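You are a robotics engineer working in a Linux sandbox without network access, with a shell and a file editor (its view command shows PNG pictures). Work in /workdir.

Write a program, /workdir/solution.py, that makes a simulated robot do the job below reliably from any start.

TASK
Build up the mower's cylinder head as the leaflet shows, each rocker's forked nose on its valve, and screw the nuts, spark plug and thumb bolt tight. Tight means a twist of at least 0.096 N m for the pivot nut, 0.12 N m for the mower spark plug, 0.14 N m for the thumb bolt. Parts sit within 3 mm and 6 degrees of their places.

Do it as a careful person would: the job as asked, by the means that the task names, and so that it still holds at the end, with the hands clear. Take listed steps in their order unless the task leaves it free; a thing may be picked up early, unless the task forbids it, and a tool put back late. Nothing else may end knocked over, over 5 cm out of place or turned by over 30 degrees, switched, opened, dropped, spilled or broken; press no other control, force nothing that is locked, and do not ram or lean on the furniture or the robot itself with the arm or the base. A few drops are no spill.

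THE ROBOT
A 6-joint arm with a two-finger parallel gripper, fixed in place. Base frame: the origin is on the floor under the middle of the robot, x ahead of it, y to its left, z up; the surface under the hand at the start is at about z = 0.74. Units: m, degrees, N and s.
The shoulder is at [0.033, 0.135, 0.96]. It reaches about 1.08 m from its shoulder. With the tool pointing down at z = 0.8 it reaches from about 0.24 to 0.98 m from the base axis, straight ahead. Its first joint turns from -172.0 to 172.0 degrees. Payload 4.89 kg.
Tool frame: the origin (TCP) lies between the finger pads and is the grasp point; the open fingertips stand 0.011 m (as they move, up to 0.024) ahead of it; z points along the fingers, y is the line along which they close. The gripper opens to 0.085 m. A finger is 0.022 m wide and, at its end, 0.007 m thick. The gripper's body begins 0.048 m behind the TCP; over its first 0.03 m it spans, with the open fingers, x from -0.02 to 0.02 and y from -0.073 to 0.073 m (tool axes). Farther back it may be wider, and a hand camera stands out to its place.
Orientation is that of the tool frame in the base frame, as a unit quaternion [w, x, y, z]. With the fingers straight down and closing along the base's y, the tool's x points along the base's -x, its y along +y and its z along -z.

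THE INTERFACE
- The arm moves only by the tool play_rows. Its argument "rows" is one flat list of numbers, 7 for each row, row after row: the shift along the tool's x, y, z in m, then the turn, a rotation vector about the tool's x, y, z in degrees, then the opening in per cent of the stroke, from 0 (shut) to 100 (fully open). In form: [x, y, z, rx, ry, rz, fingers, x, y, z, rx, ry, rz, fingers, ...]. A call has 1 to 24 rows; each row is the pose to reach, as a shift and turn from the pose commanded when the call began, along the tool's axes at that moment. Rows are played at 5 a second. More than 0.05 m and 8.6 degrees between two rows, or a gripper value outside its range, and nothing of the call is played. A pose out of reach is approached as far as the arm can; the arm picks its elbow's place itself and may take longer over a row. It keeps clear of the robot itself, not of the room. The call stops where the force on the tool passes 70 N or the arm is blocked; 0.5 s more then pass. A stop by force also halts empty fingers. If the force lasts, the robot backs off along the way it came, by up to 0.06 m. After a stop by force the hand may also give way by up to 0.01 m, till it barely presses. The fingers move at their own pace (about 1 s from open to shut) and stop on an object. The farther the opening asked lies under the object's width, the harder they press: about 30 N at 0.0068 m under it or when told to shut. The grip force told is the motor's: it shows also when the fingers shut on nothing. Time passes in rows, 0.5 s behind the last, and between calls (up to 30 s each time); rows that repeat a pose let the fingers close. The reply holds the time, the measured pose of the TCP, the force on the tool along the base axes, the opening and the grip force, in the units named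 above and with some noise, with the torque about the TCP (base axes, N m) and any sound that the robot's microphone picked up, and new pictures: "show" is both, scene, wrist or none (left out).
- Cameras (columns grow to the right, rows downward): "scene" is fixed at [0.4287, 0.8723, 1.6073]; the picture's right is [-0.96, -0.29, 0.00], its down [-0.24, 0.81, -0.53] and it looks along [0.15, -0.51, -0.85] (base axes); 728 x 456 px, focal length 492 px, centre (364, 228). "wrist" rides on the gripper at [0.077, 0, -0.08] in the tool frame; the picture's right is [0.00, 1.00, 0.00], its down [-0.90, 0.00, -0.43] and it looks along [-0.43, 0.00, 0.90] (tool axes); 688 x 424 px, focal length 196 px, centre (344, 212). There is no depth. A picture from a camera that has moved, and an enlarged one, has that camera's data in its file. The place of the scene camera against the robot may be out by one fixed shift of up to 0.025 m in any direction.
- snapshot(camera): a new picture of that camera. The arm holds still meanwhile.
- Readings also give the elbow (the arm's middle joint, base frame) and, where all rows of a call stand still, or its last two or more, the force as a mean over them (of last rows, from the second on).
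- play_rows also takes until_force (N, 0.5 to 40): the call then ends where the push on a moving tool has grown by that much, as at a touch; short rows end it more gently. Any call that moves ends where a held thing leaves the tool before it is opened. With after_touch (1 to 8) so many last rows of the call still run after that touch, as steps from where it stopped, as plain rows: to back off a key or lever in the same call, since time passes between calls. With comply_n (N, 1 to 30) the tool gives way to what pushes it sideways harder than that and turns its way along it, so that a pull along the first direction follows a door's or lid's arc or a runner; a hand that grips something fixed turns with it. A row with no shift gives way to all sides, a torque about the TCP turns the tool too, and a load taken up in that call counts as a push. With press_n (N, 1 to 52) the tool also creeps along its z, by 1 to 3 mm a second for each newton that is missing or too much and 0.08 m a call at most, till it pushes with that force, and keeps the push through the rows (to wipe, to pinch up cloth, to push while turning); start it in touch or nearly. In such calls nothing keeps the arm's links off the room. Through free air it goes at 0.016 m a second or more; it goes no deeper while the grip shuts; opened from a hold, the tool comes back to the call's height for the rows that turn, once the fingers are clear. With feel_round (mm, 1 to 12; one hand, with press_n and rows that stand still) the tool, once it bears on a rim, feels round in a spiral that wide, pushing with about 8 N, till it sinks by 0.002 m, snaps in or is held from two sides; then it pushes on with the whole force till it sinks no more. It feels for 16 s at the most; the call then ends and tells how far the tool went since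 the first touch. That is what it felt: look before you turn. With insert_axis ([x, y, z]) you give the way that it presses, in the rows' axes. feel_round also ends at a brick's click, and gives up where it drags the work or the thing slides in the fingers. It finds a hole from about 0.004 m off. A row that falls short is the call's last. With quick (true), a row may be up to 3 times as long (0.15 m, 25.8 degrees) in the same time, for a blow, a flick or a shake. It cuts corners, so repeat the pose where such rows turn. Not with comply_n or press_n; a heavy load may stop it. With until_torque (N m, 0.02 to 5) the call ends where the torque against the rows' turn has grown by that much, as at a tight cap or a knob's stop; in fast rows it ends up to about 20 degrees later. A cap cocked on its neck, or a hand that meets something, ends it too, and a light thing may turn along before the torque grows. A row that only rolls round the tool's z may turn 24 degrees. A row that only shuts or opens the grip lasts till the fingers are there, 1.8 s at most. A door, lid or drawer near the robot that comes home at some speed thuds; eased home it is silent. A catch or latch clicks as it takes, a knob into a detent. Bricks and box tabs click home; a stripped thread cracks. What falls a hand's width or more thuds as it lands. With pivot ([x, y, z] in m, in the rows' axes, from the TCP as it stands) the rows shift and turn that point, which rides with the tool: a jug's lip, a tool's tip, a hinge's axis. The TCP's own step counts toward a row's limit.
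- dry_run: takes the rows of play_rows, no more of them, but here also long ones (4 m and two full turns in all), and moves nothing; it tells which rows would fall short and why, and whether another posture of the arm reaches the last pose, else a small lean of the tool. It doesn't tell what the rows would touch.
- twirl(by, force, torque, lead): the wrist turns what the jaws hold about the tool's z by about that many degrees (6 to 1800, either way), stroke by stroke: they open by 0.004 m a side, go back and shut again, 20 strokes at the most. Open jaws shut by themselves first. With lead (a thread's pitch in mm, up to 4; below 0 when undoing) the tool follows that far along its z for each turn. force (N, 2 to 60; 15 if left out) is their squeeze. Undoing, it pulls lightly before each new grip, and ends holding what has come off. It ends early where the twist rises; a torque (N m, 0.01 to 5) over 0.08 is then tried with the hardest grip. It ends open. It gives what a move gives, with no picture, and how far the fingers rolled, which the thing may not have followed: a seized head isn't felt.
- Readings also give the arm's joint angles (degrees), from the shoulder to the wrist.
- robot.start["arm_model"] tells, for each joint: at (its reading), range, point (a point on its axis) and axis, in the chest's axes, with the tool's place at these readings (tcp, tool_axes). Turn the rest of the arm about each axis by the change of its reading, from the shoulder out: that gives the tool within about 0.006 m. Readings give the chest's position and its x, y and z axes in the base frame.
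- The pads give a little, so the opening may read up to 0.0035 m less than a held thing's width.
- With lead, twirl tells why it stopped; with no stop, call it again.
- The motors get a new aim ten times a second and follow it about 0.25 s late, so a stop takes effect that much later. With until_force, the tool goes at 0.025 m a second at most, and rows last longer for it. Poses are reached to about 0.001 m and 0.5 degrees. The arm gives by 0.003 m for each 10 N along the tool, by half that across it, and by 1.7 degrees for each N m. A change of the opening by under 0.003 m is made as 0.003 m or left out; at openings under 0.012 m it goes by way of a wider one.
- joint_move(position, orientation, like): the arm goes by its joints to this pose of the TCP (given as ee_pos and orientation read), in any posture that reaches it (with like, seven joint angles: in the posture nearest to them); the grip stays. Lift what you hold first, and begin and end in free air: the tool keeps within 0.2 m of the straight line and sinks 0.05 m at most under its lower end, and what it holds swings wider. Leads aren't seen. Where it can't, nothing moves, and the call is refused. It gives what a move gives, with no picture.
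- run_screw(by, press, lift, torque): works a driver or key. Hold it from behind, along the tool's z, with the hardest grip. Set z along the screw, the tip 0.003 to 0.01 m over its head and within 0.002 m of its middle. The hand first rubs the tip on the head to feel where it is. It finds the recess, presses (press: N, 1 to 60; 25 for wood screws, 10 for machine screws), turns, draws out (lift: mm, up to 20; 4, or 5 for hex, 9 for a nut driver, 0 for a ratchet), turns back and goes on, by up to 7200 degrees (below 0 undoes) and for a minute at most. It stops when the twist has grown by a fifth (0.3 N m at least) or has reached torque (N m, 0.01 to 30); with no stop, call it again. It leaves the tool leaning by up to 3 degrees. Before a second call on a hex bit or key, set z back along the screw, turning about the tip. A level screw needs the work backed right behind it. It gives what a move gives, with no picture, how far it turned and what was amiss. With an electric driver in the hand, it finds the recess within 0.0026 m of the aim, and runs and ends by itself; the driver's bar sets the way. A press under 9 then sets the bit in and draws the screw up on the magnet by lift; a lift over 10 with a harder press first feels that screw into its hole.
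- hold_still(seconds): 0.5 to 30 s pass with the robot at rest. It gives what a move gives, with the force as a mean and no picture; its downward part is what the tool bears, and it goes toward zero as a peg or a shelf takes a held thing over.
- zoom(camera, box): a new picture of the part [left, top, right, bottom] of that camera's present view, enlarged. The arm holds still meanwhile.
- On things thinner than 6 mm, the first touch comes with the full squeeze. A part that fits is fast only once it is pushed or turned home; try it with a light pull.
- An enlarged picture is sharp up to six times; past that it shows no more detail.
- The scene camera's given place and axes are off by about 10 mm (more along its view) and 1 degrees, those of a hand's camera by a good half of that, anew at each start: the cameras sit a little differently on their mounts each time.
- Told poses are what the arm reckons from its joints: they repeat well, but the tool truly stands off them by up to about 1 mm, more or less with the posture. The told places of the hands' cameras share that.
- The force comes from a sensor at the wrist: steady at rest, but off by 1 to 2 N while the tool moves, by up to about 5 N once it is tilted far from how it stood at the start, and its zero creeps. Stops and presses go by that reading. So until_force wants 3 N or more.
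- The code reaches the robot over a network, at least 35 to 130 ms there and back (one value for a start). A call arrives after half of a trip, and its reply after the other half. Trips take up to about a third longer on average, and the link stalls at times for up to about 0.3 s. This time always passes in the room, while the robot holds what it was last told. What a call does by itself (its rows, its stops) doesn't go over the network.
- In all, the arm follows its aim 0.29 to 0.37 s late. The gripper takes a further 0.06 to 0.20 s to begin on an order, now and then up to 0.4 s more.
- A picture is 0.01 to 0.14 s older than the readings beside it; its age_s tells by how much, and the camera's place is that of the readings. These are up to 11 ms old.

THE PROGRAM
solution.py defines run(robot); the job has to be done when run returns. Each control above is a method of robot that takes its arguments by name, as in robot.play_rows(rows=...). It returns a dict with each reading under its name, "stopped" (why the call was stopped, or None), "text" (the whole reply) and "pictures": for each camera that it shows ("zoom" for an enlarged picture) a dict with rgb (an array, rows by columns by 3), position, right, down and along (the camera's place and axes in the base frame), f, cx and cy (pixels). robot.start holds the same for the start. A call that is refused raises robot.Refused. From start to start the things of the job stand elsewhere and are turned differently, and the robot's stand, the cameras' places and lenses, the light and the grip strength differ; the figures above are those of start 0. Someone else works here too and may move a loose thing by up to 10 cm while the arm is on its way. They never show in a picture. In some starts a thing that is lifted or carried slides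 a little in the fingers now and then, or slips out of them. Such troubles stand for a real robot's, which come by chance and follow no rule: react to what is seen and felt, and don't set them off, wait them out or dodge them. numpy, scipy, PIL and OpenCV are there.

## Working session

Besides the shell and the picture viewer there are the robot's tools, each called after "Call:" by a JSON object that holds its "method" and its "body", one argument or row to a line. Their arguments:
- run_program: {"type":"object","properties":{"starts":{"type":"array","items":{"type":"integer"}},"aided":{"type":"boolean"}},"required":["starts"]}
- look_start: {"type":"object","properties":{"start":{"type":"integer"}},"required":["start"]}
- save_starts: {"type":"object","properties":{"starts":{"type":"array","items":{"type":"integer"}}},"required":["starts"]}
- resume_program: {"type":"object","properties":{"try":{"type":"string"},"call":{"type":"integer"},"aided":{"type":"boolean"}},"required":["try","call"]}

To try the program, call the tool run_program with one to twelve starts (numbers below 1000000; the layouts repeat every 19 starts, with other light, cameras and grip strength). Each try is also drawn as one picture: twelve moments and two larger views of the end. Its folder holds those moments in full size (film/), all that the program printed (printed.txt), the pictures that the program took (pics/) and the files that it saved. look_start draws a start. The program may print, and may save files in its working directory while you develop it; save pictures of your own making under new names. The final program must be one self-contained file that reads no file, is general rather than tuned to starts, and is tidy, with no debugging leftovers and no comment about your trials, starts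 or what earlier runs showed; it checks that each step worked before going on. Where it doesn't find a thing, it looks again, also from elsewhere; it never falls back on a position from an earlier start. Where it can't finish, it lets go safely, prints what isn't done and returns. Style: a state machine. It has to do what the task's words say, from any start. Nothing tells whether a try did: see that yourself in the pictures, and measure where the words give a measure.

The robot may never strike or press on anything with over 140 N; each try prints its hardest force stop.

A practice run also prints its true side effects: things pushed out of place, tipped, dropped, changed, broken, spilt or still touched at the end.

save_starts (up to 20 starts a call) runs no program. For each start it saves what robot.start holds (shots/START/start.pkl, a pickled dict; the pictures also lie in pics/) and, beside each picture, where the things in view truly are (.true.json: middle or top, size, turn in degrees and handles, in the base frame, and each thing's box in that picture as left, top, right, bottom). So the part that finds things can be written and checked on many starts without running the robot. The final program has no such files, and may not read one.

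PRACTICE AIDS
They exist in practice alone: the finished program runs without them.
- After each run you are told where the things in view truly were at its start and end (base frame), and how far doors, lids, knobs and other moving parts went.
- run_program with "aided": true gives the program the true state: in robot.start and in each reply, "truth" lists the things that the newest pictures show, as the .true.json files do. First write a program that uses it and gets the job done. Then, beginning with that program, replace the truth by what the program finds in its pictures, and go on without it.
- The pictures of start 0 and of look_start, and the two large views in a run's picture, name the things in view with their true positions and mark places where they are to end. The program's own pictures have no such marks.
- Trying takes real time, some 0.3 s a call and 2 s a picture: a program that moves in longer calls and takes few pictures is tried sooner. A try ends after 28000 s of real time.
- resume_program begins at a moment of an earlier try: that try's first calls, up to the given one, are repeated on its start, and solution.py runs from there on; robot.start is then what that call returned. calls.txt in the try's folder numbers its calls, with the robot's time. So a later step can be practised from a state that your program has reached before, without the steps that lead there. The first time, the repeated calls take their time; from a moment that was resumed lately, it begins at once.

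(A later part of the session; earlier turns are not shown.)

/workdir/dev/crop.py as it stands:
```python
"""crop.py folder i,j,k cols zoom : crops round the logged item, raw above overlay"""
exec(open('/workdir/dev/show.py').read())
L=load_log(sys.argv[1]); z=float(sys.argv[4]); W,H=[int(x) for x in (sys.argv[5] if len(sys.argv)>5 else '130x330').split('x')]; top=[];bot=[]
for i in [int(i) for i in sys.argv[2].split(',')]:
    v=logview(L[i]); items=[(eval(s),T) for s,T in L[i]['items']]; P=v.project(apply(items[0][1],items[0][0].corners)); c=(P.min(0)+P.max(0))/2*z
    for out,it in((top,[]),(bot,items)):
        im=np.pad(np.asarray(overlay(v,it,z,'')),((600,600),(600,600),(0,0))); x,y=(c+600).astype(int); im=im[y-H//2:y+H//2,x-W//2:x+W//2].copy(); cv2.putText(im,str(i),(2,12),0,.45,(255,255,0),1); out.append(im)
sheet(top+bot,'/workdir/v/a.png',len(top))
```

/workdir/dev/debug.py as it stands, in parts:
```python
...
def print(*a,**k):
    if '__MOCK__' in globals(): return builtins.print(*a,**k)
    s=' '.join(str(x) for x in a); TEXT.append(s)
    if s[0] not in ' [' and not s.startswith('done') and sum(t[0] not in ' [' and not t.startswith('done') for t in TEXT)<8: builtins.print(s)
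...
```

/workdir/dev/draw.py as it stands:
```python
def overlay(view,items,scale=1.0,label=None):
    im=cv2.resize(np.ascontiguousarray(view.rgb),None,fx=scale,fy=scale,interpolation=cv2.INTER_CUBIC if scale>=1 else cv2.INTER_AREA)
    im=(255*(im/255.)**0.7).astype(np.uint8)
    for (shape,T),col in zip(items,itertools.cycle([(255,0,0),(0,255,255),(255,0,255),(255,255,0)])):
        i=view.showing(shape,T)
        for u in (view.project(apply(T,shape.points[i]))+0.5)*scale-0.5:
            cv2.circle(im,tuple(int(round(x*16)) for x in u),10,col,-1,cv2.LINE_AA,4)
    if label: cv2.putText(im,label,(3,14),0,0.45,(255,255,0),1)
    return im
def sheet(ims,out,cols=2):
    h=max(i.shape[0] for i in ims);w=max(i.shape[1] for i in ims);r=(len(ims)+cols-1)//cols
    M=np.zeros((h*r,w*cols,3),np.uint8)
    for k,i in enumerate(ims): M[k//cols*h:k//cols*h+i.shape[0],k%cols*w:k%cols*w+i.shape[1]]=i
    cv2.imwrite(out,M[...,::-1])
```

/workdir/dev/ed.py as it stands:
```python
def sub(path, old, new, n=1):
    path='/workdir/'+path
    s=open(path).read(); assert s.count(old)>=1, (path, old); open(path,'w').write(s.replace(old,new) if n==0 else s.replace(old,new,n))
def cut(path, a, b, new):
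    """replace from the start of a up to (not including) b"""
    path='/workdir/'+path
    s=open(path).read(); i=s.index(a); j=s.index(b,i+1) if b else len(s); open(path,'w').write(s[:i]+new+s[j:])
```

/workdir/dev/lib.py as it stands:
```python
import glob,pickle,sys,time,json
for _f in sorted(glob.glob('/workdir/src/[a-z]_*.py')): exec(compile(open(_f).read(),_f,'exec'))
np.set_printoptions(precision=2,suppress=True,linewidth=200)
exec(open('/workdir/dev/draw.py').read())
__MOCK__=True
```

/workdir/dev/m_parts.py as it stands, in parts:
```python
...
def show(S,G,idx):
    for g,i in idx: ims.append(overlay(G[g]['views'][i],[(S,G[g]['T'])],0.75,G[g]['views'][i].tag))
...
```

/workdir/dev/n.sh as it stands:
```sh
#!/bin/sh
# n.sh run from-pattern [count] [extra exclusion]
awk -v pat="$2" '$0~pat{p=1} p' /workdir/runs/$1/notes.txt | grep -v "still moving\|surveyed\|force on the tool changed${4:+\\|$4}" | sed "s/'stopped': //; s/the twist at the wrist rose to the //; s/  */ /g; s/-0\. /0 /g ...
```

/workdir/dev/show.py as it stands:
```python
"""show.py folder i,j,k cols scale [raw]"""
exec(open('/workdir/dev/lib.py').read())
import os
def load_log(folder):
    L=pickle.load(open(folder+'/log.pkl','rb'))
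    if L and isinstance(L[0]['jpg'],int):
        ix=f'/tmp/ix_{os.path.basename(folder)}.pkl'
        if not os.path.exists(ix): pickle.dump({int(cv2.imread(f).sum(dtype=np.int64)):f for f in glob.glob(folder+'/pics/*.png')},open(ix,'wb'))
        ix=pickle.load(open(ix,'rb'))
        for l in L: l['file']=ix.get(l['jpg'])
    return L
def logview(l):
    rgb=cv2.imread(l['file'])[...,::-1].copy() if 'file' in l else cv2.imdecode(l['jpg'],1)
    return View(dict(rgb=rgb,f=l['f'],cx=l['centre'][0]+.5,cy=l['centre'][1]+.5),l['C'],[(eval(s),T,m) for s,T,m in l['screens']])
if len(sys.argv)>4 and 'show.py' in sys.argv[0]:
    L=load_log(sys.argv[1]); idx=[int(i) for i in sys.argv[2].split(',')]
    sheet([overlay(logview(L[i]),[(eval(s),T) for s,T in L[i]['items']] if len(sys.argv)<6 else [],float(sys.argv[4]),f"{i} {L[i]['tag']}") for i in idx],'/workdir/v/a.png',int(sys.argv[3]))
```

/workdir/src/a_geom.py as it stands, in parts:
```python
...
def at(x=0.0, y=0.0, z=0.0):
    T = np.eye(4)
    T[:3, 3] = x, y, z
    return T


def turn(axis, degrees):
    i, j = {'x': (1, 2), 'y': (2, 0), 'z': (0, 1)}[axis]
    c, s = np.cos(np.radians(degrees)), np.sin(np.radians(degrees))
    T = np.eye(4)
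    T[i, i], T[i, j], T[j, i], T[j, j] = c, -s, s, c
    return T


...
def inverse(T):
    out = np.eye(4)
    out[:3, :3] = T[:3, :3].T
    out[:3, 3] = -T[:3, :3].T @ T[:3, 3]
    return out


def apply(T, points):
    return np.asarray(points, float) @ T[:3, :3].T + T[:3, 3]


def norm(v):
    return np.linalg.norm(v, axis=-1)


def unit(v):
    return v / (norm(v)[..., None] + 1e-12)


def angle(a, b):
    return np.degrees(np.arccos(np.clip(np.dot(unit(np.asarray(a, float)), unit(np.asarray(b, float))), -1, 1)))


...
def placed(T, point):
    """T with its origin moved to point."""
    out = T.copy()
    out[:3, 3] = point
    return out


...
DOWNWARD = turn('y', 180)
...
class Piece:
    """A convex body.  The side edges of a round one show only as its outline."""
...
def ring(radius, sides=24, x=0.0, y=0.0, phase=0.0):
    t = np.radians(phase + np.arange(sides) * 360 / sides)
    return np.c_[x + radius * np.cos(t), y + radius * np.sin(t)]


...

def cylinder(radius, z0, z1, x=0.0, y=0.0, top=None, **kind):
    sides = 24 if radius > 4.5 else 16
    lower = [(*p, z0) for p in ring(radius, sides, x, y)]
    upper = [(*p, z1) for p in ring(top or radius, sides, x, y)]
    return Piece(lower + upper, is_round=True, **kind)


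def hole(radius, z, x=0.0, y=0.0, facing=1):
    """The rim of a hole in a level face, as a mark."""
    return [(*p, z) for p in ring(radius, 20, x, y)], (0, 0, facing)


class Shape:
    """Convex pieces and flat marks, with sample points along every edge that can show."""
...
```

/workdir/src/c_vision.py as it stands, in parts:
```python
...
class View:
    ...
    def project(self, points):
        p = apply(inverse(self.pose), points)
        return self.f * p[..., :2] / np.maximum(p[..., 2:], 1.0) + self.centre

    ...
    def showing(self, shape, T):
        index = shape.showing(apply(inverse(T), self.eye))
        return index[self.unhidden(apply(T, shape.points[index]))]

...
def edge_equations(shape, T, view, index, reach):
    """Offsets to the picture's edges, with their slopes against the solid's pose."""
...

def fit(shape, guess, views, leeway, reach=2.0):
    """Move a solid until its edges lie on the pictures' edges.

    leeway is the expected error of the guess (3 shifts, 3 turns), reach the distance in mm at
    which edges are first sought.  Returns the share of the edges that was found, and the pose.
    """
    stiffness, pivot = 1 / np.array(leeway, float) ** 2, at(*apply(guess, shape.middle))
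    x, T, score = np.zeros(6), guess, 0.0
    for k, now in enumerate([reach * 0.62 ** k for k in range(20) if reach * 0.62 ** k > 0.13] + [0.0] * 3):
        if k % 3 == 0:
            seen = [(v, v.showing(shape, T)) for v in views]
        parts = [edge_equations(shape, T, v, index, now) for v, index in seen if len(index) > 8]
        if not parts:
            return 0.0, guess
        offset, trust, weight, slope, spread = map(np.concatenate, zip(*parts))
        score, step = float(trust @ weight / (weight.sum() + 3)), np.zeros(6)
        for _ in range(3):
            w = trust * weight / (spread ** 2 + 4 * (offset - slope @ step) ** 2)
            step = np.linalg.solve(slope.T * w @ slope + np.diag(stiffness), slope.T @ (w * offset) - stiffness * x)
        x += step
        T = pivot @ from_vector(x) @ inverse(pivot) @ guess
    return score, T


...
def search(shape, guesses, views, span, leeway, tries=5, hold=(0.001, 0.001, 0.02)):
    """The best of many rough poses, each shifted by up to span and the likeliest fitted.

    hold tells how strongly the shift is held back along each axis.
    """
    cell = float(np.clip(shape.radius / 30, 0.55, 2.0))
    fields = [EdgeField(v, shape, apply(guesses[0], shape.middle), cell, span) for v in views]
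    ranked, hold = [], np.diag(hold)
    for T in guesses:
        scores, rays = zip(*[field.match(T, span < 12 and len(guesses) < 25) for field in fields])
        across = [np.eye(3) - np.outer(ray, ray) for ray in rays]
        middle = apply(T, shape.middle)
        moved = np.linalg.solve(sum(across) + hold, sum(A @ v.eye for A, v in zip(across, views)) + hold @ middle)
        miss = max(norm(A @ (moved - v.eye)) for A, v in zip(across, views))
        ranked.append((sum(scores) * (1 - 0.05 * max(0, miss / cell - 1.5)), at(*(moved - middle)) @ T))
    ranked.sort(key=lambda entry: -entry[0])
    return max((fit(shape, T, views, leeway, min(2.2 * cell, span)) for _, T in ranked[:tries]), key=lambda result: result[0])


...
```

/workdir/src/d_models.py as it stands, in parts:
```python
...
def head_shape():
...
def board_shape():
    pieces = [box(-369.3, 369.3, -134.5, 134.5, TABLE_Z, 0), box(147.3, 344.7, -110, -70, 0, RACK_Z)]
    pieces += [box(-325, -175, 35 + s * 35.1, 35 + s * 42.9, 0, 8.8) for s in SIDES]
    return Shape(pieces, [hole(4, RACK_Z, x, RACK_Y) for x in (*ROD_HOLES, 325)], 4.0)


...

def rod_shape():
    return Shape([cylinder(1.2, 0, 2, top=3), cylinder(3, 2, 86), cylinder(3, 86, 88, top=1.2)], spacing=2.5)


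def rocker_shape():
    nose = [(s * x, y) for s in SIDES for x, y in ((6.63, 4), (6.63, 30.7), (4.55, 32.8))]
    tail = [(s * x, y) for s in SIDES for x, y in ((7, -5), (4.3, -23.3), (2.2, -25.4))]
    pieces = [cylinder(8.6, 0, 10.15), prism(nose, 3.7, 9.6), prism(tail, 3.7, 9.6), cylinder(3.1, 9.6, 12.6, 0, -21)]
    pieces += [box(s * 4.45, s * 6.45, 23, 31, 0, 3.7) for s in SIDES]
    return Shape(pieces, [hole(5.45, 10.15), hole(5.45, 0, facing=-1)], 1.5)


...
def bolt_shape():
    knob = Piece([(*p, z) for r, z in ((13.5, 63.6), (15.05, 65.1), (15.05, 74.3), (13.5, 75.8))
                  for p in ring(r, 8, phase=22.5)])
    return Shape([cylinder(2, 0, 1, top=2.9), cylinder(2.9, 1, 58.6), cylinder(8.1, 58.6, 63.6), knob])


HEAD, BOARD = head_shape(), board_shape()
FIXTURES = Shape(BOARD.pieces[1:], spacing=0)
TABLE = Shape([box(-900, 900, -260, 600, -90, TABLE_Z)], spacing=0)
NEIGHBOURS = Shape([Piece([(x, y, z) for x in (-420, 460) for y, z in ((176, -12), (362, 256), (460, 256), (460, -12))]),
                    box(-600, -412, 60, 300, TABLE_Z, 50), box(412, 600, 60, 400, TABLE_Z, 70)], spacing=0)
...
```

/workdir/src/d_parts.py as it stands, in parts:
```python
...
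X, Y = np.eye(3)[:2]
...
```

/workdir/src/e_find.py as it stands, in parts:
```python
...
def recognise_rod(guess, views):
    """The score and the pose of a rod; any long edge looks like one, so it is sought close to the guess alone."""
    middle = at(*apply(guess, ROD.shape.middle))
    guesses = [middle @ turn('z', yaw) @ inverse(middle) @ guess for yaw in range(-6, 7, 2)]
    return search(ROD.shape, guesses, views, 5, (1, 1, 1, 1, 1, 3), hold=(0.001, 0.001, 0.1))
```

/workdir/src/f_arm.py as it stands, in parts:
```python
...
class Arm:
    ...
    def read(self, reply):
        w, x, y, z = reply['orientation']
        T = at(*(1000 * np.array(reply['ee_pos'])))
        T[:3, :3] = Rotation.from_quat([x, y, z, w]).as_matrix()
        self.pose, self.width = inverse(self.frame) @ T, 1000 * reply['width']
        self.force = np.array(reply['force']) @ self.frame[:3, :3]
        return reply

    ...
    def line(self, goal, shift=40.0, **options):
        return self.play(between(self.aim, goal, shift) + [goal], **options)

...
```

View /workdir/v/a.png

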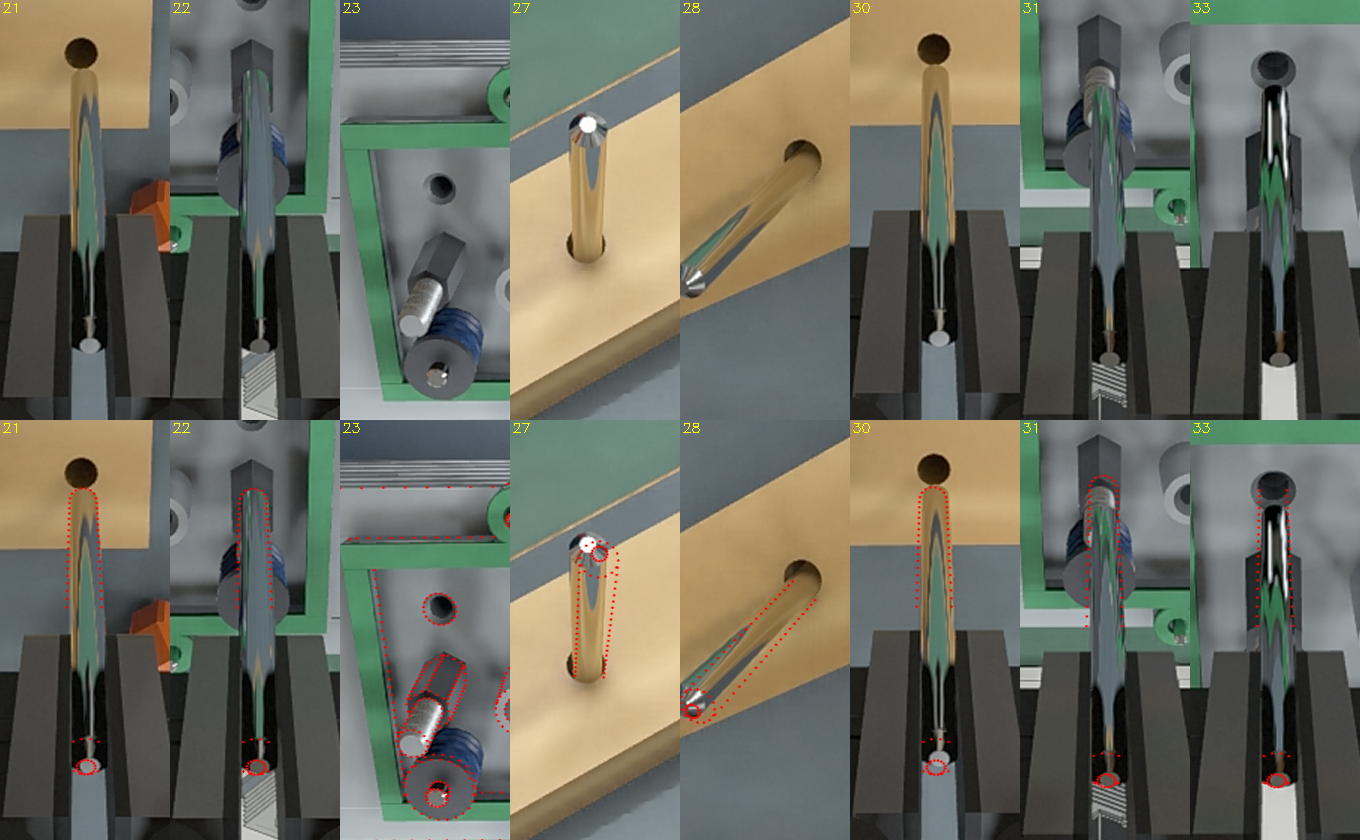

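```bash
cd /workdir; cat v/t1.txt v/t3.txt | cut -c1-700; uptime
```

```text
1 ok [] 219s calls 430 pics 148 [] []
11 LEFT ['bolt'] 493s calls 485 pics 230 ['locate: the rocker is not where it was', 'locate: the rocker is not where it was', 'pick: the fingers met something 9 mm too early', 'pick: the fingers met something 10 mm too early', 'pick: the fingers met something 9 mm too early', 'pick: the fingers met something 10 mm too early', 'pick: the fingers met something 10 mm too early', 'pick: the fingers met something 10 mm too early'] []
 00:03:23 up  6:16,  0 users,  load average: 4.43, 4.11, 2.57
```

```bash
cd /workdir; sed -i '1i import os\nos.environ.update(OMP_NUM_THREADS="1",OPENBLAS_NUM_THREADS="1")' dev/lib.py; echo 'cv2.setNumThreads(1)' >> dev/lib.py
cat > /tmp/p.py <<'EOF'
exec(open('/workdir/dev/ed.py').read())
f='src/d_models.py'
cut(f,'def rod_shape','def rocker_shape','''def rod_shape():
    return Shape([cylinder(1.3, 0, 3, top=3), cylinder(3, 3, 85), cylinder(3, 85, 88, top=1.3)], spacing=2.5)


''')
sub(f,'''HEAD, BOARD = head_shape(), board_shape()
''','''HEAD, BOARD = head_shape(), board_shape()
ROD_END = Shape([cylinder(1.3, 0, 3, top=3), cylinder(3, 3, 9), cylinder(3, 9, 11, drawn=False)], spacing=0.8)
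ROD_SHAFT = Shape([cylinder(3, z0, z1, drawn=z0 == -9) for z0, z1 in ((-11, -9), (-9, 0), (0, 2))], spacing=0.8)
''')
f='src/c_vision.py'
sub(f,'''def fit(shape, guess''','''def evidence(shape, T, views):
    """The share of a solid's edges that the pictures show just where they belong."""
    found, total = 0.0, 3.0
    for v in views:
        index = v.showing(shape, T)
        if len(index) > 3:
            _, trust, weight, _, _ = edge_equations(shape, T, v, index, 0.0)
            found, total = found + trust @ weight, total + weight.sum()
    return found / total


def fit(shape, guess''')
EOF
python3 /tmp/p.py
cat > dev/t_rod.py <<'EOF'
exec(open('/workdir/dev/show.py').read())
import matplotlib; matplotlib.use('Agg'); import matplotlib.pyplot as plt
FLIP=at(z=88)@turn('x',180)
rows=[]
for run in ('012_start39','012_start21','012_start41','012_start38'):
    L=load_log('/workdir/runs/'+run)
    idx=[i for i,l in enumerate(L) if l['tag'].startswith('hold') and l['items'][0][0]=='ROD.shape']
    print(run,idx)
    rows+=[(run,i,L[i]) for i in idx[:9]]
fig,ax=plt.subplots(6,6,figsize=(13,9)); ax=ax.ravel()
for a,(run,i,l) in zip(ax,rows):
    v=logview(l); T=l['items'][0][1]
    if norm(T[:3,3])<50: T=T@FLIP
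    S=np.arange(-8,8.01,.25); e=[evidence(ROD_END,T@at(z=s)@FLIP,[v]) for s in S]; a.plot(S*2,e,'g')
    top=at(*apply(T,(0,0,88))); P=np.arange(-16,16.01,.4)
    Ts=[top@turn('y',p)@inverse(top)@T for p in P]
    e1=np.array([evidence(ROD_END,U,[v]) for U in Ts]); e2=np.array([evidence(ROD_SHAFT,U,[v]) for U in Ts])
    a.plot(P,e1,'b',P,e2,'r'); a.set_title(f'{run[-2:]} #{i}',fontsize=8,pad=1); a.set_ylim(0,1); a.tick_params(labelsize=6)
plt.tight_layout(pad=.2); plt.savefig('/workdir/v/a.png',dpi=90)
EOF
python3 dev/t_rod.py; cat v/t1.txt v/t3.txt | cut -c1-300
```

```text
1 ok [] 219s calls 430 pics 148 [] []
11 LEFT ['bolt'] 493s calls 485 pics 230 ['locate: the rocker is not where it was', 'locate: the rocker is not where it was', 'pick: the fingers met something 9 mm too early', 'pick: the fingers met something 10 mm too early', 'pick: the fingers met something 9 mm too early', 'pick: the fingers met 
0 ok [] 152s calls 359 pics 134 [] ['COLLISION bolt-board -1.9', 'COLLISION hand-plug -1.4']Traceback (most recent call last):
  File "/workdir/dev/t_rod.py", line 2, in <module>
    import matplotlib; matplotlib.use('Agg'); import matplotlib.pyplot as plt
    ^^^^^^^^^^^^^^^^^
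ModuleNotFoundError: No module named 'matplotlib'
```

```bash
cd /workdir; cat >> dev/draw.py <<'EOF'
def plot(curves,label='',W=220,H=130,xr=(-16,16)):
    im=np.full((H,W,3),255,np.uint8); cv2.rectangle(im,(0,0),(W-1,H-1),(0,0,0)); X=lambda x:(np.asarray(x)-xr[0])/(xr[1]-xr[0])*W
    cv2.line(im,(int(X(0)),0),(int(X(0)),H),(200,200,200)); cv2.line(im,(0,H//2),(W,H//2),(200,200,200))
    for (x,y),c in zip(curves,[(0,160,0),(0,0,255),(255,0,0),(0,0,0)]): cv2.polylines(im,[np.c_[X(x),H*(1-np.asarray(y))].astype(np.int32)],False,c,1,cv2.LINE_AA)
    cv2.putText(im,label,(3,12),0,.4,(0,0,0),1); return im
EOF
python3 - <<'EOF'
s=open('/workdir/dev/t_rod.py').read()
s=s.replace("import matplotlib; matplotlib.use('Agg'); import matplotlib.pyplot as plt\n","").replace("fig,ax=plt.subplots(6,6,figsize=(13,9)); ax=ax.ravel()\nfor a,(run,i,l) in zip(ax,rows):","ims=[]\nfor run,i,l in rows[:30]:")
s=s.replace("; a.plot(S*2,e,'g')","")
s=s[:s.index("    a.plot(P")]+"    ims.append(plot([(2*S,e),(P,e1),(P,e2)],f'{run[-2:]} #{i}'))\nsheet(ims,'/workdir/v/a.png',6)\n"
open('/workdir/dev/t_rod.py','w').write(s)
EOF
python3 dev/t_rod.py
```

```text
012_start39 [21, 22, 24, 30, 31, 33, 34, 36, 37, 39, 40, 42, 43, 57, 58, 60]
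012_start21 [453, 454, 456, 457, 459, 460, 462, 463, 465, 471, 472, 474]
012_start41 [21, 22, 24, 30, 31, 33]
012_start38 [21, 22, 24, 30, 31, 33]
```

View /workdir/v/a.png

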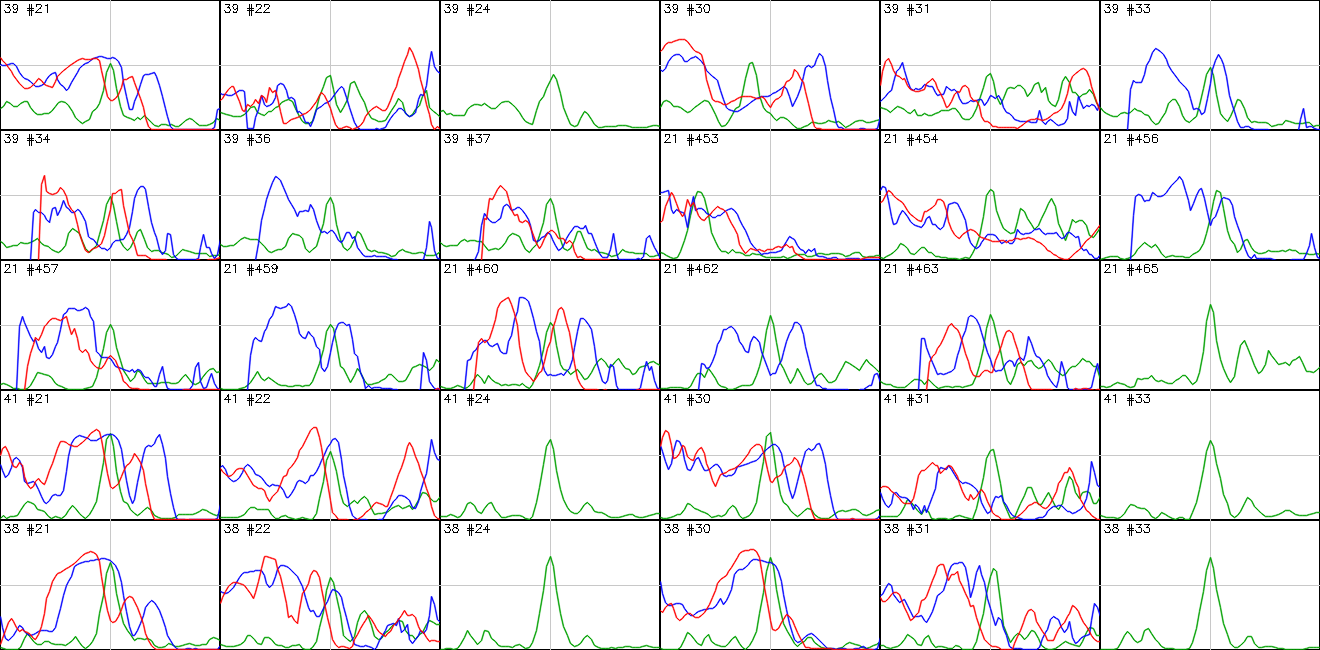

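```bash
cd /workdir; cat v/t1.txt | cut -c1-400; cat > dev/t_rod2.py <<'EOF'
exec(open('/workdir/dev/show.py').read())
FLIP=at(z=88)@turn('x',180); ims=[]
for run in ('012_start39','012_start21','012_start41','012_start38','011_start21'):
    if not os.path.exists(f'/workdir/runs/{run}/log.pkl'): continue
    L=load_log('/workdir/runs/'+run)
    for tag in ('located push','check push'):
      idx=[i for i,l in enumerate(L) if l['tag'].startswith(tag)][::2]
      for i in idx[:3]:
        vs=[logview(L[i]),logview(L[i+1])]; T=L[i]['items'][0][1]
        if abs(T[2,2])<.9: continue
        E=T@FLIP if T[2,2]>0 else T
        E=placed(DOWNWARD,(*E[:2,3],91 if tag[0]=='l' else 109.7))
        t=time.time(); sc,F=search(ROD_END,[E],vs,7,(2,2,1,.5,.5,.1),hold=(.001,.001,.3))
        null=max(search(ROD_END,[at(dx,dy)@E],vs,7,(2,2,1,.5,.5,.1),hold=(.001,.001,.3))[0] for dx,dy in((15,0),(-15,0),(0,-15)))
        print(run[-2:],tag[:5],i,round(sc,2),(F[:3,3]-E[:3,3]).round(1),'null',round(null,2),round(time.time()-t,1))
        for v in vs:
            c=v.project(apply(F,ROD_END.middle))*2; im=np.pad(overlay(v,[(ROD_END,F)],2),((200,200),(200,200),(0,0))); x,y=(c+200).astype(int); ims.append(im[y-50:y+50,x-50:x+50])
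sheet(ims,'/workdir/v/a.png',12)
EOF
python3 dev/t_rod2.py
```

```text
1 ok [] 219s calls 430 pics 148 [] []
3 ok [] 430s calls 401 pics 183 ['locate: the rocker is not where it was', 'locate: the rocker is not where it was', 'locate: the rocker is not where it was', 'locate: no way to take the rocker', 'locate: the rocker is not where it was'] []
39 locat 18 0.67 [-0.9 -1.1 -1.1] null 0.27 0.1
39 locat 27 0.5 [ 0.6 -2.4 -0.7] null 0.23 0.1
39 locat 44 0.02 [-2.5 -3.   7.6] null 0.12 0.1
39 check 25 0.56 [-1.4 -2.5 -5.2] null 0.25 0.1
39 check 61 0.45 [-0.6  1.1 -1.8] null 0.16 0.1
21 locat 18 0.46 [-2.6 -0.7 -1.1] null 0.28 0.1
21 locat 21 0.58 [-2.4 -1.4 -1.1] null 0.28 0.1
21 locat 24 0.59 [-2.4 -1.4 -1.2] null 0.27 0.1
21 check 466 0.47 [ 0.1  1.1 -2.5] null 0.31 0.1
21 check 475 0.35 [ 1.5  1.4 -3.7] null 0.2 0.1
41 locat 18 0.66 [ 0.1 -0.3 -0.4] null 0.12 0.1
41 locat 27 0.27 [ 1.6 -0.2 -0.3] null 0.16 0.1
41 check 25 0.66 [ 0.2 -0.5 -1.4] null 0.18 0.1
41 check 34 0.71 [ 0.8 -1.4 -3.4] null 0.17 0.1
38 locat 18 0.63 [-0.5 -0.5 -1.4] null 0.15 0.1
38 locat 27 0.66 [ 0.  -0.3 -0.5] null 0.22 0.1
38 check 25 0.66 [-0.1 -0.3 -1.2] null 0.23 0.1
38 check 34 0.65 [-0.7 -1.3 -3.4] null 0.13 0.1
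```

View /workdir/v/a.png

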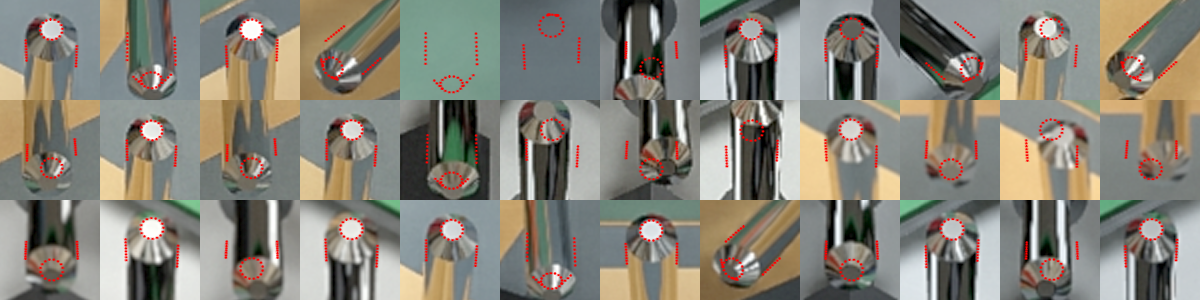

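```bash
cd /workdir; cat > /tmp/q.py <<'EOF'
exec(open('/workdir/dev/show.py').read())
ims=[]
for run,ii in(('012_start38',(18,19,25,26)),('012_start39',(18,19,57,58))):
    L=load_log('/workdir/runs/'+run)
    for i in ii:
        v=logview(L[i]); T=L[i]['items'][0][1]; E=T@at(z=88)@turn('x',180) if T[2,2]>0 else T
        if i>50: E=max([T,T@at(z=88)@turn('x',180)],key=lambda E:norm(E[:3,3]))
        p=apply(E,(0,0,2)); d=apply(inverse(v.pose),p)[2]; k=20/(v.f/d); c=v.project(p)*k
        im=np.pad(overlay(v,[],k),((200,200),(200,200),(0,0))); x,y=(c+200).astype(int); im=im[y-130:y+130,x-110:x+110].copy(); cv2.putText(im,f'{angle(v.eye-p,-E[:3,2]):.0f} deg',(3,14),0,.5,(255,255,0),1); ims.append(im)
sheet(ims,'/workdir/v/a.png',4)
EOF
python3 /tmp/q.py
```

```text
(no output)
```

View /workdir/v/a.png

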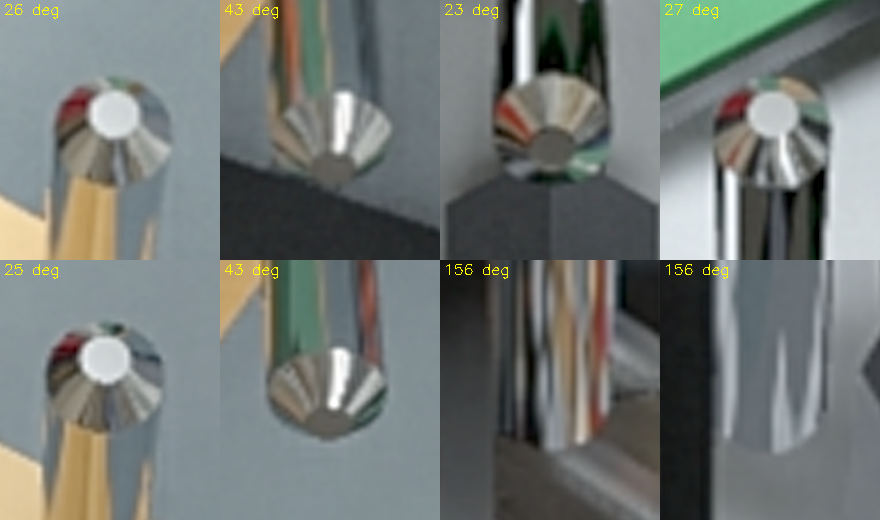

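```bash
cd /workdir; cat > /tmp/p.py <<'EOF'
exec(open('/workdir/dev/ed.py').read())
f='src/d_models.py'
cut(f,'def rod_shape','def rocker_shape','''def rod_shape():
    return Shape([lathed((1.2, 0), (3, 1.8), (3, 86.2), (1.2, 88))], spacing=2.5)


''')
cut(f,'ROD_END =','ROD_SHAFT','''ROD_END = Shape([lathed((1.2, 0), (3, 1.8), (3, 7)), cylinder(3, 7, 9, drawn=False)], spacing=1.0)
''')
sub(f,"Shape([cylinder(2, 0, 1, top=2.9), cylinder(2.9, 1, 58.6),","Shape([lathed((2, 0), (2.9, 1), (2.9, 58.6)),")
f='src/a_geom.py'
cut(f,'def cylinder','def hole','''def lathed(*profile, x=0.0, y=0.0, **kind):
    """A round body, from its radius at each of some heights."""
    sides = 24 if max(profile)[0] > 4.5 else 16
    return Piece([(*p, z) for radius, z in profile for p in ring(radius, sides, x, y)], is_round=True, **kind)


def cylinder(radius, z0, z1, x=0.0, y=0.0, **kind):
    return lathed((radius, z0), (radius, z1), x=x, y=y, **kind)


''')
EOF
python3 /tmp/p.py; grep -n "top=" src/*.py; python3 dev/t_rod2.py
```

```text
39 locat 18 0.63 [-0.8 -1.  -0.8] null 0.13 0.1
39 locat 27 0.49 [ 0.6 -2.4 -0.7] null 0.19 0.1
39 locat 44 0.02 [-1.5 -3.8  5.9] null 0.1 0.1
39 check 25 0.34 [-1.9 -3.4 -2.7] null 0.25 0.1
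39 check 61 0.31 [-1.4  0.6 -1.1] null 0.18 0.1
21 locat 18 0.49 [-2.3 -1.3 -0.9] null 0.24 0.1
21 locat 21 0.53 [-2.4 -1.4 -1.1] null 0.11 0.1
21 locat 24 0.53 [-2.4 -1.4 -1.1] null 0.2 0.1
21 check 466 0.67 [-0.  -0.   0.5] null 0.2 0.1
21 check 475 0.28 [4.  5.3 1.3] null 0.15 0.1
41 locat 18 0.57 [ 0.2 -0.5 -1. ] null 0.1 0.1
41 locat 27 0.61 [ 0.  -0.1 -0.3] null 0.13 0.1
41 check 25 0.57 [ 0.3 -0.6 -1.8] null 0.17 0.1
41 check 34 0.53 [ 0.8 -1.4 -3.5] null 0.19 0.1
38 locat 18 0.61 [-0.4 -0.3 -1.2] null 0.12 0.1
38 locat 27 0.59 [-0.  -0.5 -1.1] null 0.11 0.1
38 check 25 0.54 [-0.5 -0.9 -2.5] null 0.23 0.1
38 check 34 0.29 [-0.2 -2.1 -3.1] null 0.14 0.1
```

View /workdir/v/a.png

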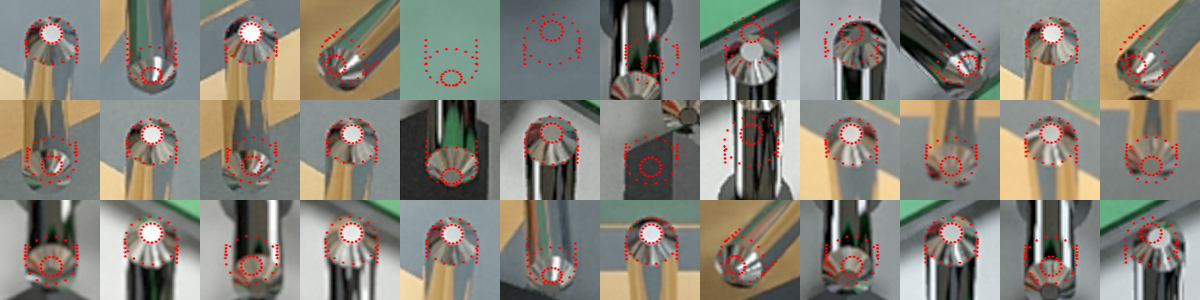

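```bash
cd /workdir; python3 - <<'EOF'
s=open('/workdir/dev/t_rod2.py').read()
a=s.index("        t=time.time()"); b=s.index("        for v in vs:")
s=s[:a]+'''        one=lambda E,v: search(ROD_END,[E],[v],7,(2,2,.01,.5,.5,.1),hold=(.001,.001,1000))
        R=[one(E,v) for v in vs]; null=[max(one(at(dx,dy)@E,v)[0] for dx,dy in((15,0),(-15,0),(0,-15))) for v in vs]
        print(run[-2:],tag[:5],i,[(round(sc,2),*(F[:2,3]-E[:2,3]).round(1).tolist()) for sc,F in R],'null',np.round(null,2))
'''+s[b:].replace("for v in vs:","for v,(_,F) in zip(vs,R):")
open('/workdir/dev/t_rod2.py','w').write(s)
EOF
python3 dev/t_rod2.py
```

```text
39 locat 18 [(0.78, -0.4, -0.8), (0.45, -1.6, -1.2)] null [0.39 0.4 ]
39 locat 27 [(0.72, 0.8, -2.1), (0.46, -1.1, -2.1)] null [0.24 0.31]
39 locat 44 [(0.02, -6.2, 1.7), (0.09, 6.1, -5.9)] null [0.11 0.12]
39 check 25 [(0.43, -1.5, -5.7), (0.72, -0.1, -0.2)] null [0.38 0.3 ]
39 check 61 [(0.62, -0.0, 0.1), (0.4, -3.1, -0.5)] null [0.38 0.46]
21 locat 18 [(0.73, -1.9, -1.1), (0.47, -3.3, -0.4)] null [0.42 0.29]
21 locat 21 [(0.32, -3.4, -1.5), (0.73, -1.8, -1.1)] null [0.21 0.39]
21 locat 24 [(0.33, -3.5, -1.6), (0.72, -1.9, -1.1)] null [0.23 0.41]
21 check 466 [(0.62, -0.0, 0.4), (0.68, -0.2, -0.1)] null [0.37 0.47]
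21 check 475 [(0.29, 4.2, 6.5), (0.33, 2.2, 4.1)] null [0.38 0.23]
41 locat 18 [(0.79, -0.1, -0.1), (0.49, 0.0, -2.4)] null [0.17 0.49]
41 locat 27 [(0.71, -0.1, 0.0), (0.31, 1.7, -0.2)] null [0.2  0.49]
41 check 25 [(0.46, 0.4, -2.9), (0.74, -0.2, 0.2)] null [0.3  0.21]
41 check 34 [(0.23, 0.9, -5.0), (0.69, -0.1, 0.2)] null [0.33 0.21]
38 locat 18 [(0.75, 0.1, -0.0), (0.39, -1.6, 0.2)] null [0.44 0.34]
38 locat 27 [(0.74, -0.0, 0.0), (0.41, -1.7, 0.4)] null [0.09 0.24]
38 check 25 [(0.41, -0.2, -3.1), (0.73, 0.2, 0.3)] null [0.32 0.22]
38 check 34 [(0.44, -0.4, -5.2), (0.76, 0.2, 0.2)] null [0.34 0.18]
```

View /workdir/v/a.png

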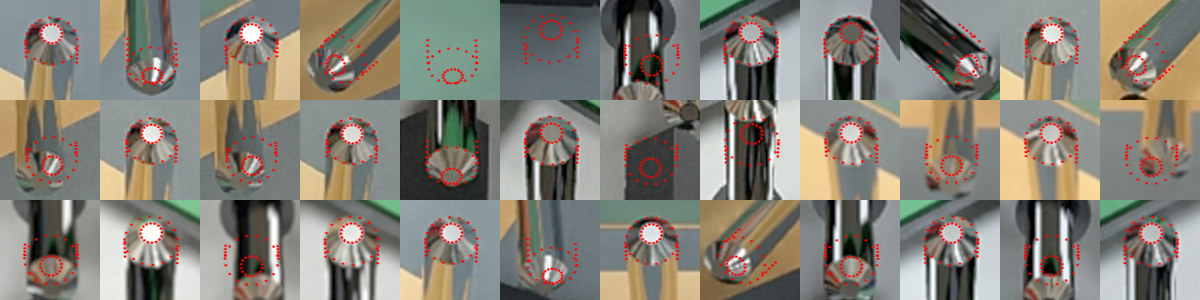

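```bash
cd /workdir; cat > /tmp/p.py <<'EOF'
exec(open('/workdir/dev/ed.py').read())
f='src/d_models.py'
cut(f,'ROD_END =','ROD_SHAFT','''ROD_END = rod_end_shape()
''')
sub(f,'def rocker_shape','''def rod_end_shape():
    """The last few millimetres of a rod, with the facets that glint on its chamfer."""
    facets = [([(1.6 * x, 1.6 * y, 0.4), (2.7 * x, 2.7 * y, 1.5)], unit(np.array([x, y, -1]))) for x, y in ring(1, 12)]
    return Shape([lathed((1.2, 0), (3, 1.8), (3, 7)), cylinder(3, 7, 9, drawn=False)], facets, 1.2)


def rocker_shape''')
s=open('/workdir/dev/t_rod2.py').read()
s=s.replace("search(ROD_END,[E],[v],7,(2,2,.01,.5,.5,.1),hold=(.001,.001,1000))","search(ROD_END,[at(x,y)@E for x in(-4,0,4) for y in(-4,0,4)],[v],2.5,(2,2,.01,.5,.5,.1),9,hold=(.001,.001,1000))")
open('/workdir/dev/t_rod2.py','w').write(s)
EOF
python3 /tmp/p.py; python3 dev/t_rod2.py
```

```text
39 locat 18 [(0.67, -0.5, -0.8), (0.61, 0.2, -0.4)] null [0.24 0.34]
39 locat 27 [(0.63, 0.8, -2.1), (0.56, 0.9, -1.6)] null [0.22 0.27]
39 locat 44 [(0.03, -6.8, 1.4), (0.06, 2.6, -2.5)] null [0.13 0.18]
39 check 25 [(0.44, -0.2, -2.2), (0.59, -0.1, -0.2)] null [0.34 0.26]
39 check 61 [(0.54, -0.0, 0.1), (0.51, 0.2, 0.1)] null [0.3  0.32]
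21 locat 18 [(0.61, -1.9, -1.1), (0.56, -1.0, -0.8)] null [0.32 0.25]
21 locat 21 [(0.41, -1.2, -1.5), (0.61, -1.9, -1.1)] null [0.18 0.31]
21 locat 24 [(0.32, -3.4, -1.8), (0.59, -1.9, -1.1)] null [0.26 0.34]
21 check 466 [(0.56, 0.0, 0.4), (0.65, -0.2, -0.1)] null [0.35 0.35]
21 check 475 [(0.54, -0.3, -0.5), (0.61, -0.4, -0.7)] null [0.28 0.3 ]
41 locat 18 [(0.69, -0.1, -0.0), (0.37, 0.0, -2.4)] null [0.18 0.32]
41 locat 27 [(0.68, -0.0, 0.1), (0.34, -0.0, -2.1)] null [0.17 0.36]
41 check 25 [(0.35, -0.0, -2.8), (0.64, -0.2, 0.2)] null [0.29 0.28]
41 check 34 [(0.34, 0.1, -2.8), (0.58, -0.2, 0.3)] null [0.32 0.24]
38 locat 18 [(0.4, 2.4, 1.2), (0.49, 0.5, 0.0)] null [0.26 0.3 ]
38 locat 27 [(0.63, 0.0, 0.1), (0.57, 0.6, -0.0)] null [0.16 0.28]
38 check 25 [(0.42, -0.1, -2.7), (0.65, 0.2, 0.3)] null [0.36 0.26]
38 check 34 [(0.38, -0.4, -1.8), (0.36, 0.1, -2.2)] null [0.31 0.28]
```

```bash
cd /workdir; cat > /tmp/p.py <<'EOF'
exec(open('/workdir/dev/ed.py').read())
sub('src/c_vision.py',"cell = float(np.clip(shape.radius / 30, 0.55, 2.0))","cell = min(max(shape.radius / 30, 0.55), shape.radius / 25, 2.0)")
s=open('/workdir/dev/t_rod2.py').read()
s=s.replace("search(ROD_END,[at(x,y)@E for x in(-4,0,4) for y in(-4,0,4)],[v],2.5,(2,2,.01,.5,.5,.1),9,hold=(.001,.001,1000))","search(ROD_END,[E],[v],7,(2,2,.01,.5,.5,.1),9,hold=(.001,.001,1000))")
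open('/workdir/dev/t_rod2.py','w').write(s)
EOF
python3 /tmp/p.py; python3 dev/t_rod2.py
```

```text
39 locat 18 [(0.67, -0.5, -0.8), (0.61, 0.2, -0.4)] null [0.29 0.34]
39 locat 27 [(0.63, 0.8, -2.1), (0.54, 0.9, -1.6)] null [0.17 0.24]
39 locat 44 [(0.03, -7.1, 2.6), (0.06, 2.9, -0.9)] null [0.1  0.18]
39 check 25 [(0.59, 0.0, -0.0), (0.59, -0.0, -0.2)] null [0.29 0.19]
39 check 61 [(0.55, -0.0, 0.2), (0.52, 0.1, 0.1)] null [0.29 0.29]
21 locat 18 [(0.61, -1.9, -1.1), (0.56, -1.0, -0.8)] null [0.33 0.26]
21 locat 21 [(0.44, -1.3, -0.5), (0.61, -1.9, -1.1)] null [0.16 0.31]
21 locat 24 [(0.4, -1.3, -0.6), (0.59, -1.9, -1.1)] null [0.17 0.33]
21 check 466 [(0.56, 0.0, 0.4), (0.64, -0.2, -0.1)] null [0.28 0.35]
21 check 475 [(0.55, -0.3, -0.6), (0.61, -0.4, -0.7)] null [0.32 0.19]
41 locat 18 [(0.69, -0.1, -0.0), (0.52, 0.0, 0.1)] null [0.17 0.32]
41 locat 27 [(0.68, -0.0, 0.1), (0.5, -0.1, -0.4)] null [0.17 0.36]
41 check 25 [(0.56, 0.3, -0.2), (0.65, -0.2, 0.2)] null [0.22 0.18]
41 check 34 [(0.57, 0.1, -0.2), (0.59, -0.2, 0.3)] null [0.32 0.22]
38 locat 18 [(0.64, 0.1, -0.0), (0.48, 0.3, -0.0)] null [0.32 0.3 ]
38 locat 27 [(0.63, 0.0, 0.1), (0.57, 0.6, -0.0)] null [0.18 0.28]
38 check 25 [(0.6, 0.1, -0.3), (0.65, 0.2, 0.3)] null [0.32 0.19]
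38 check 34 [(0.56, -0.0, -0.3), (0.66, 0.2, 0.2)] null [0.31 0.17]
```

```bash
cd /workdir; sh dev/n.sh 012_start41 'choose. nut' 140 'truth\|hold\|head\|last look\|plan\|gripped' | cut -c1-150 | head -70
```

```text
[choose] nut
 . located nut 0.73 [111.99 -11.16 6.52] 0.19 #54
 . lowered 7.2 ride 8.5 [0.33 -0.03] [0.85 0.71 -0.2 ]
 . now at [-0.18 0.27 7.14] 0.57
 . twirl {None, 'time': 449.5, 'fingers rolled': 1060.0, 'strokes': 7} 
 . twirled False hand 4.61 seen 0.73 [-0.07 -0.02 3.98] #61
 . twirl {None, 'time': 516.0, 'fingers rolled': 900.0, 'strokes': 6} 
 . twirled False hand 2.44 seen 0.65 [-0.49 0.47 1.86] #62
 . twirl {'torque asked for', 'time': 553.8, 'fingers rolled': 278.0, 'strokes': 4} 
 . twirled True hand 1.31 seen 0.69 [-0.69 -0.65 0.69] #63
 . check nut 0.78 [0.04 -0.13 0.19 -0.68 -0.89 22.76] 0.19 #64
done: nut
[choose] nut
 . located nut 0.79 [-367.04 -131.14 6.97] 0.75 #66
 . lowered 7.58 ride 8.5 [-0.03 -0.02] [0.49 0.35 -0.2 ]
 . now at [-0.26 0.15 7.55] 0.58
 . twirl {None, 'time': 671.9, 'fingers rolled': 1070.0, 'strokes': 7} 
 . twirled False hand 5.88 seen 0.62 [-0.1 0.88 5.19] #73
 . twirl {None, 'time': 738.2, 'fingers rolled': 900.0, 'strokes': 6} 
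 . twirled False hand 2.95 seen 0.59 [0.14 1.19 2.39] #74
 . twirl {'torque asked for', 'time': 777.8, 'fingers rolled': 252.0, 'strokes': 4} 
 . twirled True hand 1.85 seen 0.64 [-0.48 -0.83 1.08] #75
 . check nut 0.7 [-0.04 -0.02 -0.08 -0.9 -0.95 24.67] -0.08 #76
done: nut
[choose] spark plug
 . located spark plug 0.7 [231.04 -89.15 54.08] 0.02 #78
 . lowered 7.96 ride 10.5 [-0.21 -0.21] [-0.49 0.35 -0.7 ]
 . now at [-0.37 0.02 7.98] 0.23
 . twirl {None, 'time': 895.0, 'fingers rolled': 1050.0, 'strokes': 7} 
 . twirled False hand 4.65 seen 0.57 [0.04 0.97 3.07] #85
 . twirl {'torque asked for', 'time': 957.3, 'fingers rolled': 546.0, 'strokes': 6} 
 . twirled True hand 3.39 seen 0.56 [-0.15 -0.92 2.24] #86
 . check spark plug 0.4 [0.26 2.95 -5.07 0.66 -0.28 3.4 ] None #87
 . located spark plug 0.35 [34.09 38.52 95.38] 3.58 #89
locate: the spark plug is not where it was
[recover] spark plug
[survey] spark plug
 . survey #91
[choose] spark plug
 . check spark plug 0.47 [-0.84 0.4 -2.68 -0.8 -1.11 3.49] None #99
 . located spark plug 0.39 [34.62 35.51 98.43] 0.61 #101
locate: the spark plug is not where it was
[recover] spark plug
[survey] spark plug
 . survey #103
[choose] spark plug
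 . check spark plug 0.61 [0.13 -0.05 0.33 0.31 -0.01 4.29] 0.33 #111
done: spark plug
[choose] cover
 . located cover 0.82 [290.44 107.89 31.76] 0.07 #113
 . lowered 0.55 ride 0.0 [-0.33 -0.39] [0.14 0.28 -2.3 ]
 . now at [-0.52 0.38 0.99] 0.11
 . check cover 0.77 [-0.43 0.23 0.69 -0.32 -0.04 -0.08] 0.69 #120
done: cover
[choose] thumb bolt
 . located thumb bolt 0.62 [345.43 -82.99 2.41] 91.15 #122
 . lowered 7.13 ride 7.0 [0.45 -0.12] [1.63 -0.92 -4.1 ]
 . now at [0.24 0.73 8.09] 0.03
 . check thumb bolt 0.79 [0.02 0.78 6.75 0.62 0.06 14.97] 6.75 #129
 . twirl {None, 'time': 1291.8, 'fingers rolled': 1050.0, 'strokes': 7} 
 . twirled False hand 6.74 seen 0.48 [-1.33 3.21 8.1 ] #131
 . twirl {None, 'time': 1361.2, 'fingers rolled': 900.0, 'strokes': 6} 
 . twirled False hand 5.4 seen 0.45 [0.08 3.14 5.5 ] #132
 . twirl {'torque asked for', 'time': 1413.0, 'fingers rolled': 406.0, 'strokes': 5} 
 . twirled True hand 3.82 seen 0.32 [-1.07 -4.91 5.7 ] #133
 . check thumb bolt 0.75 [0.08 -0.2 0.59 0.06 -0.3 38.49] 0.59 #134
done: thumb bolt
[choose] 
[finish] 
```

```bash
cd /workdir; python3 dev/crop.py runs/012_start41 78,79,87,88,99,100,111 0 1.0 190x330
```

```text
(no output)
```

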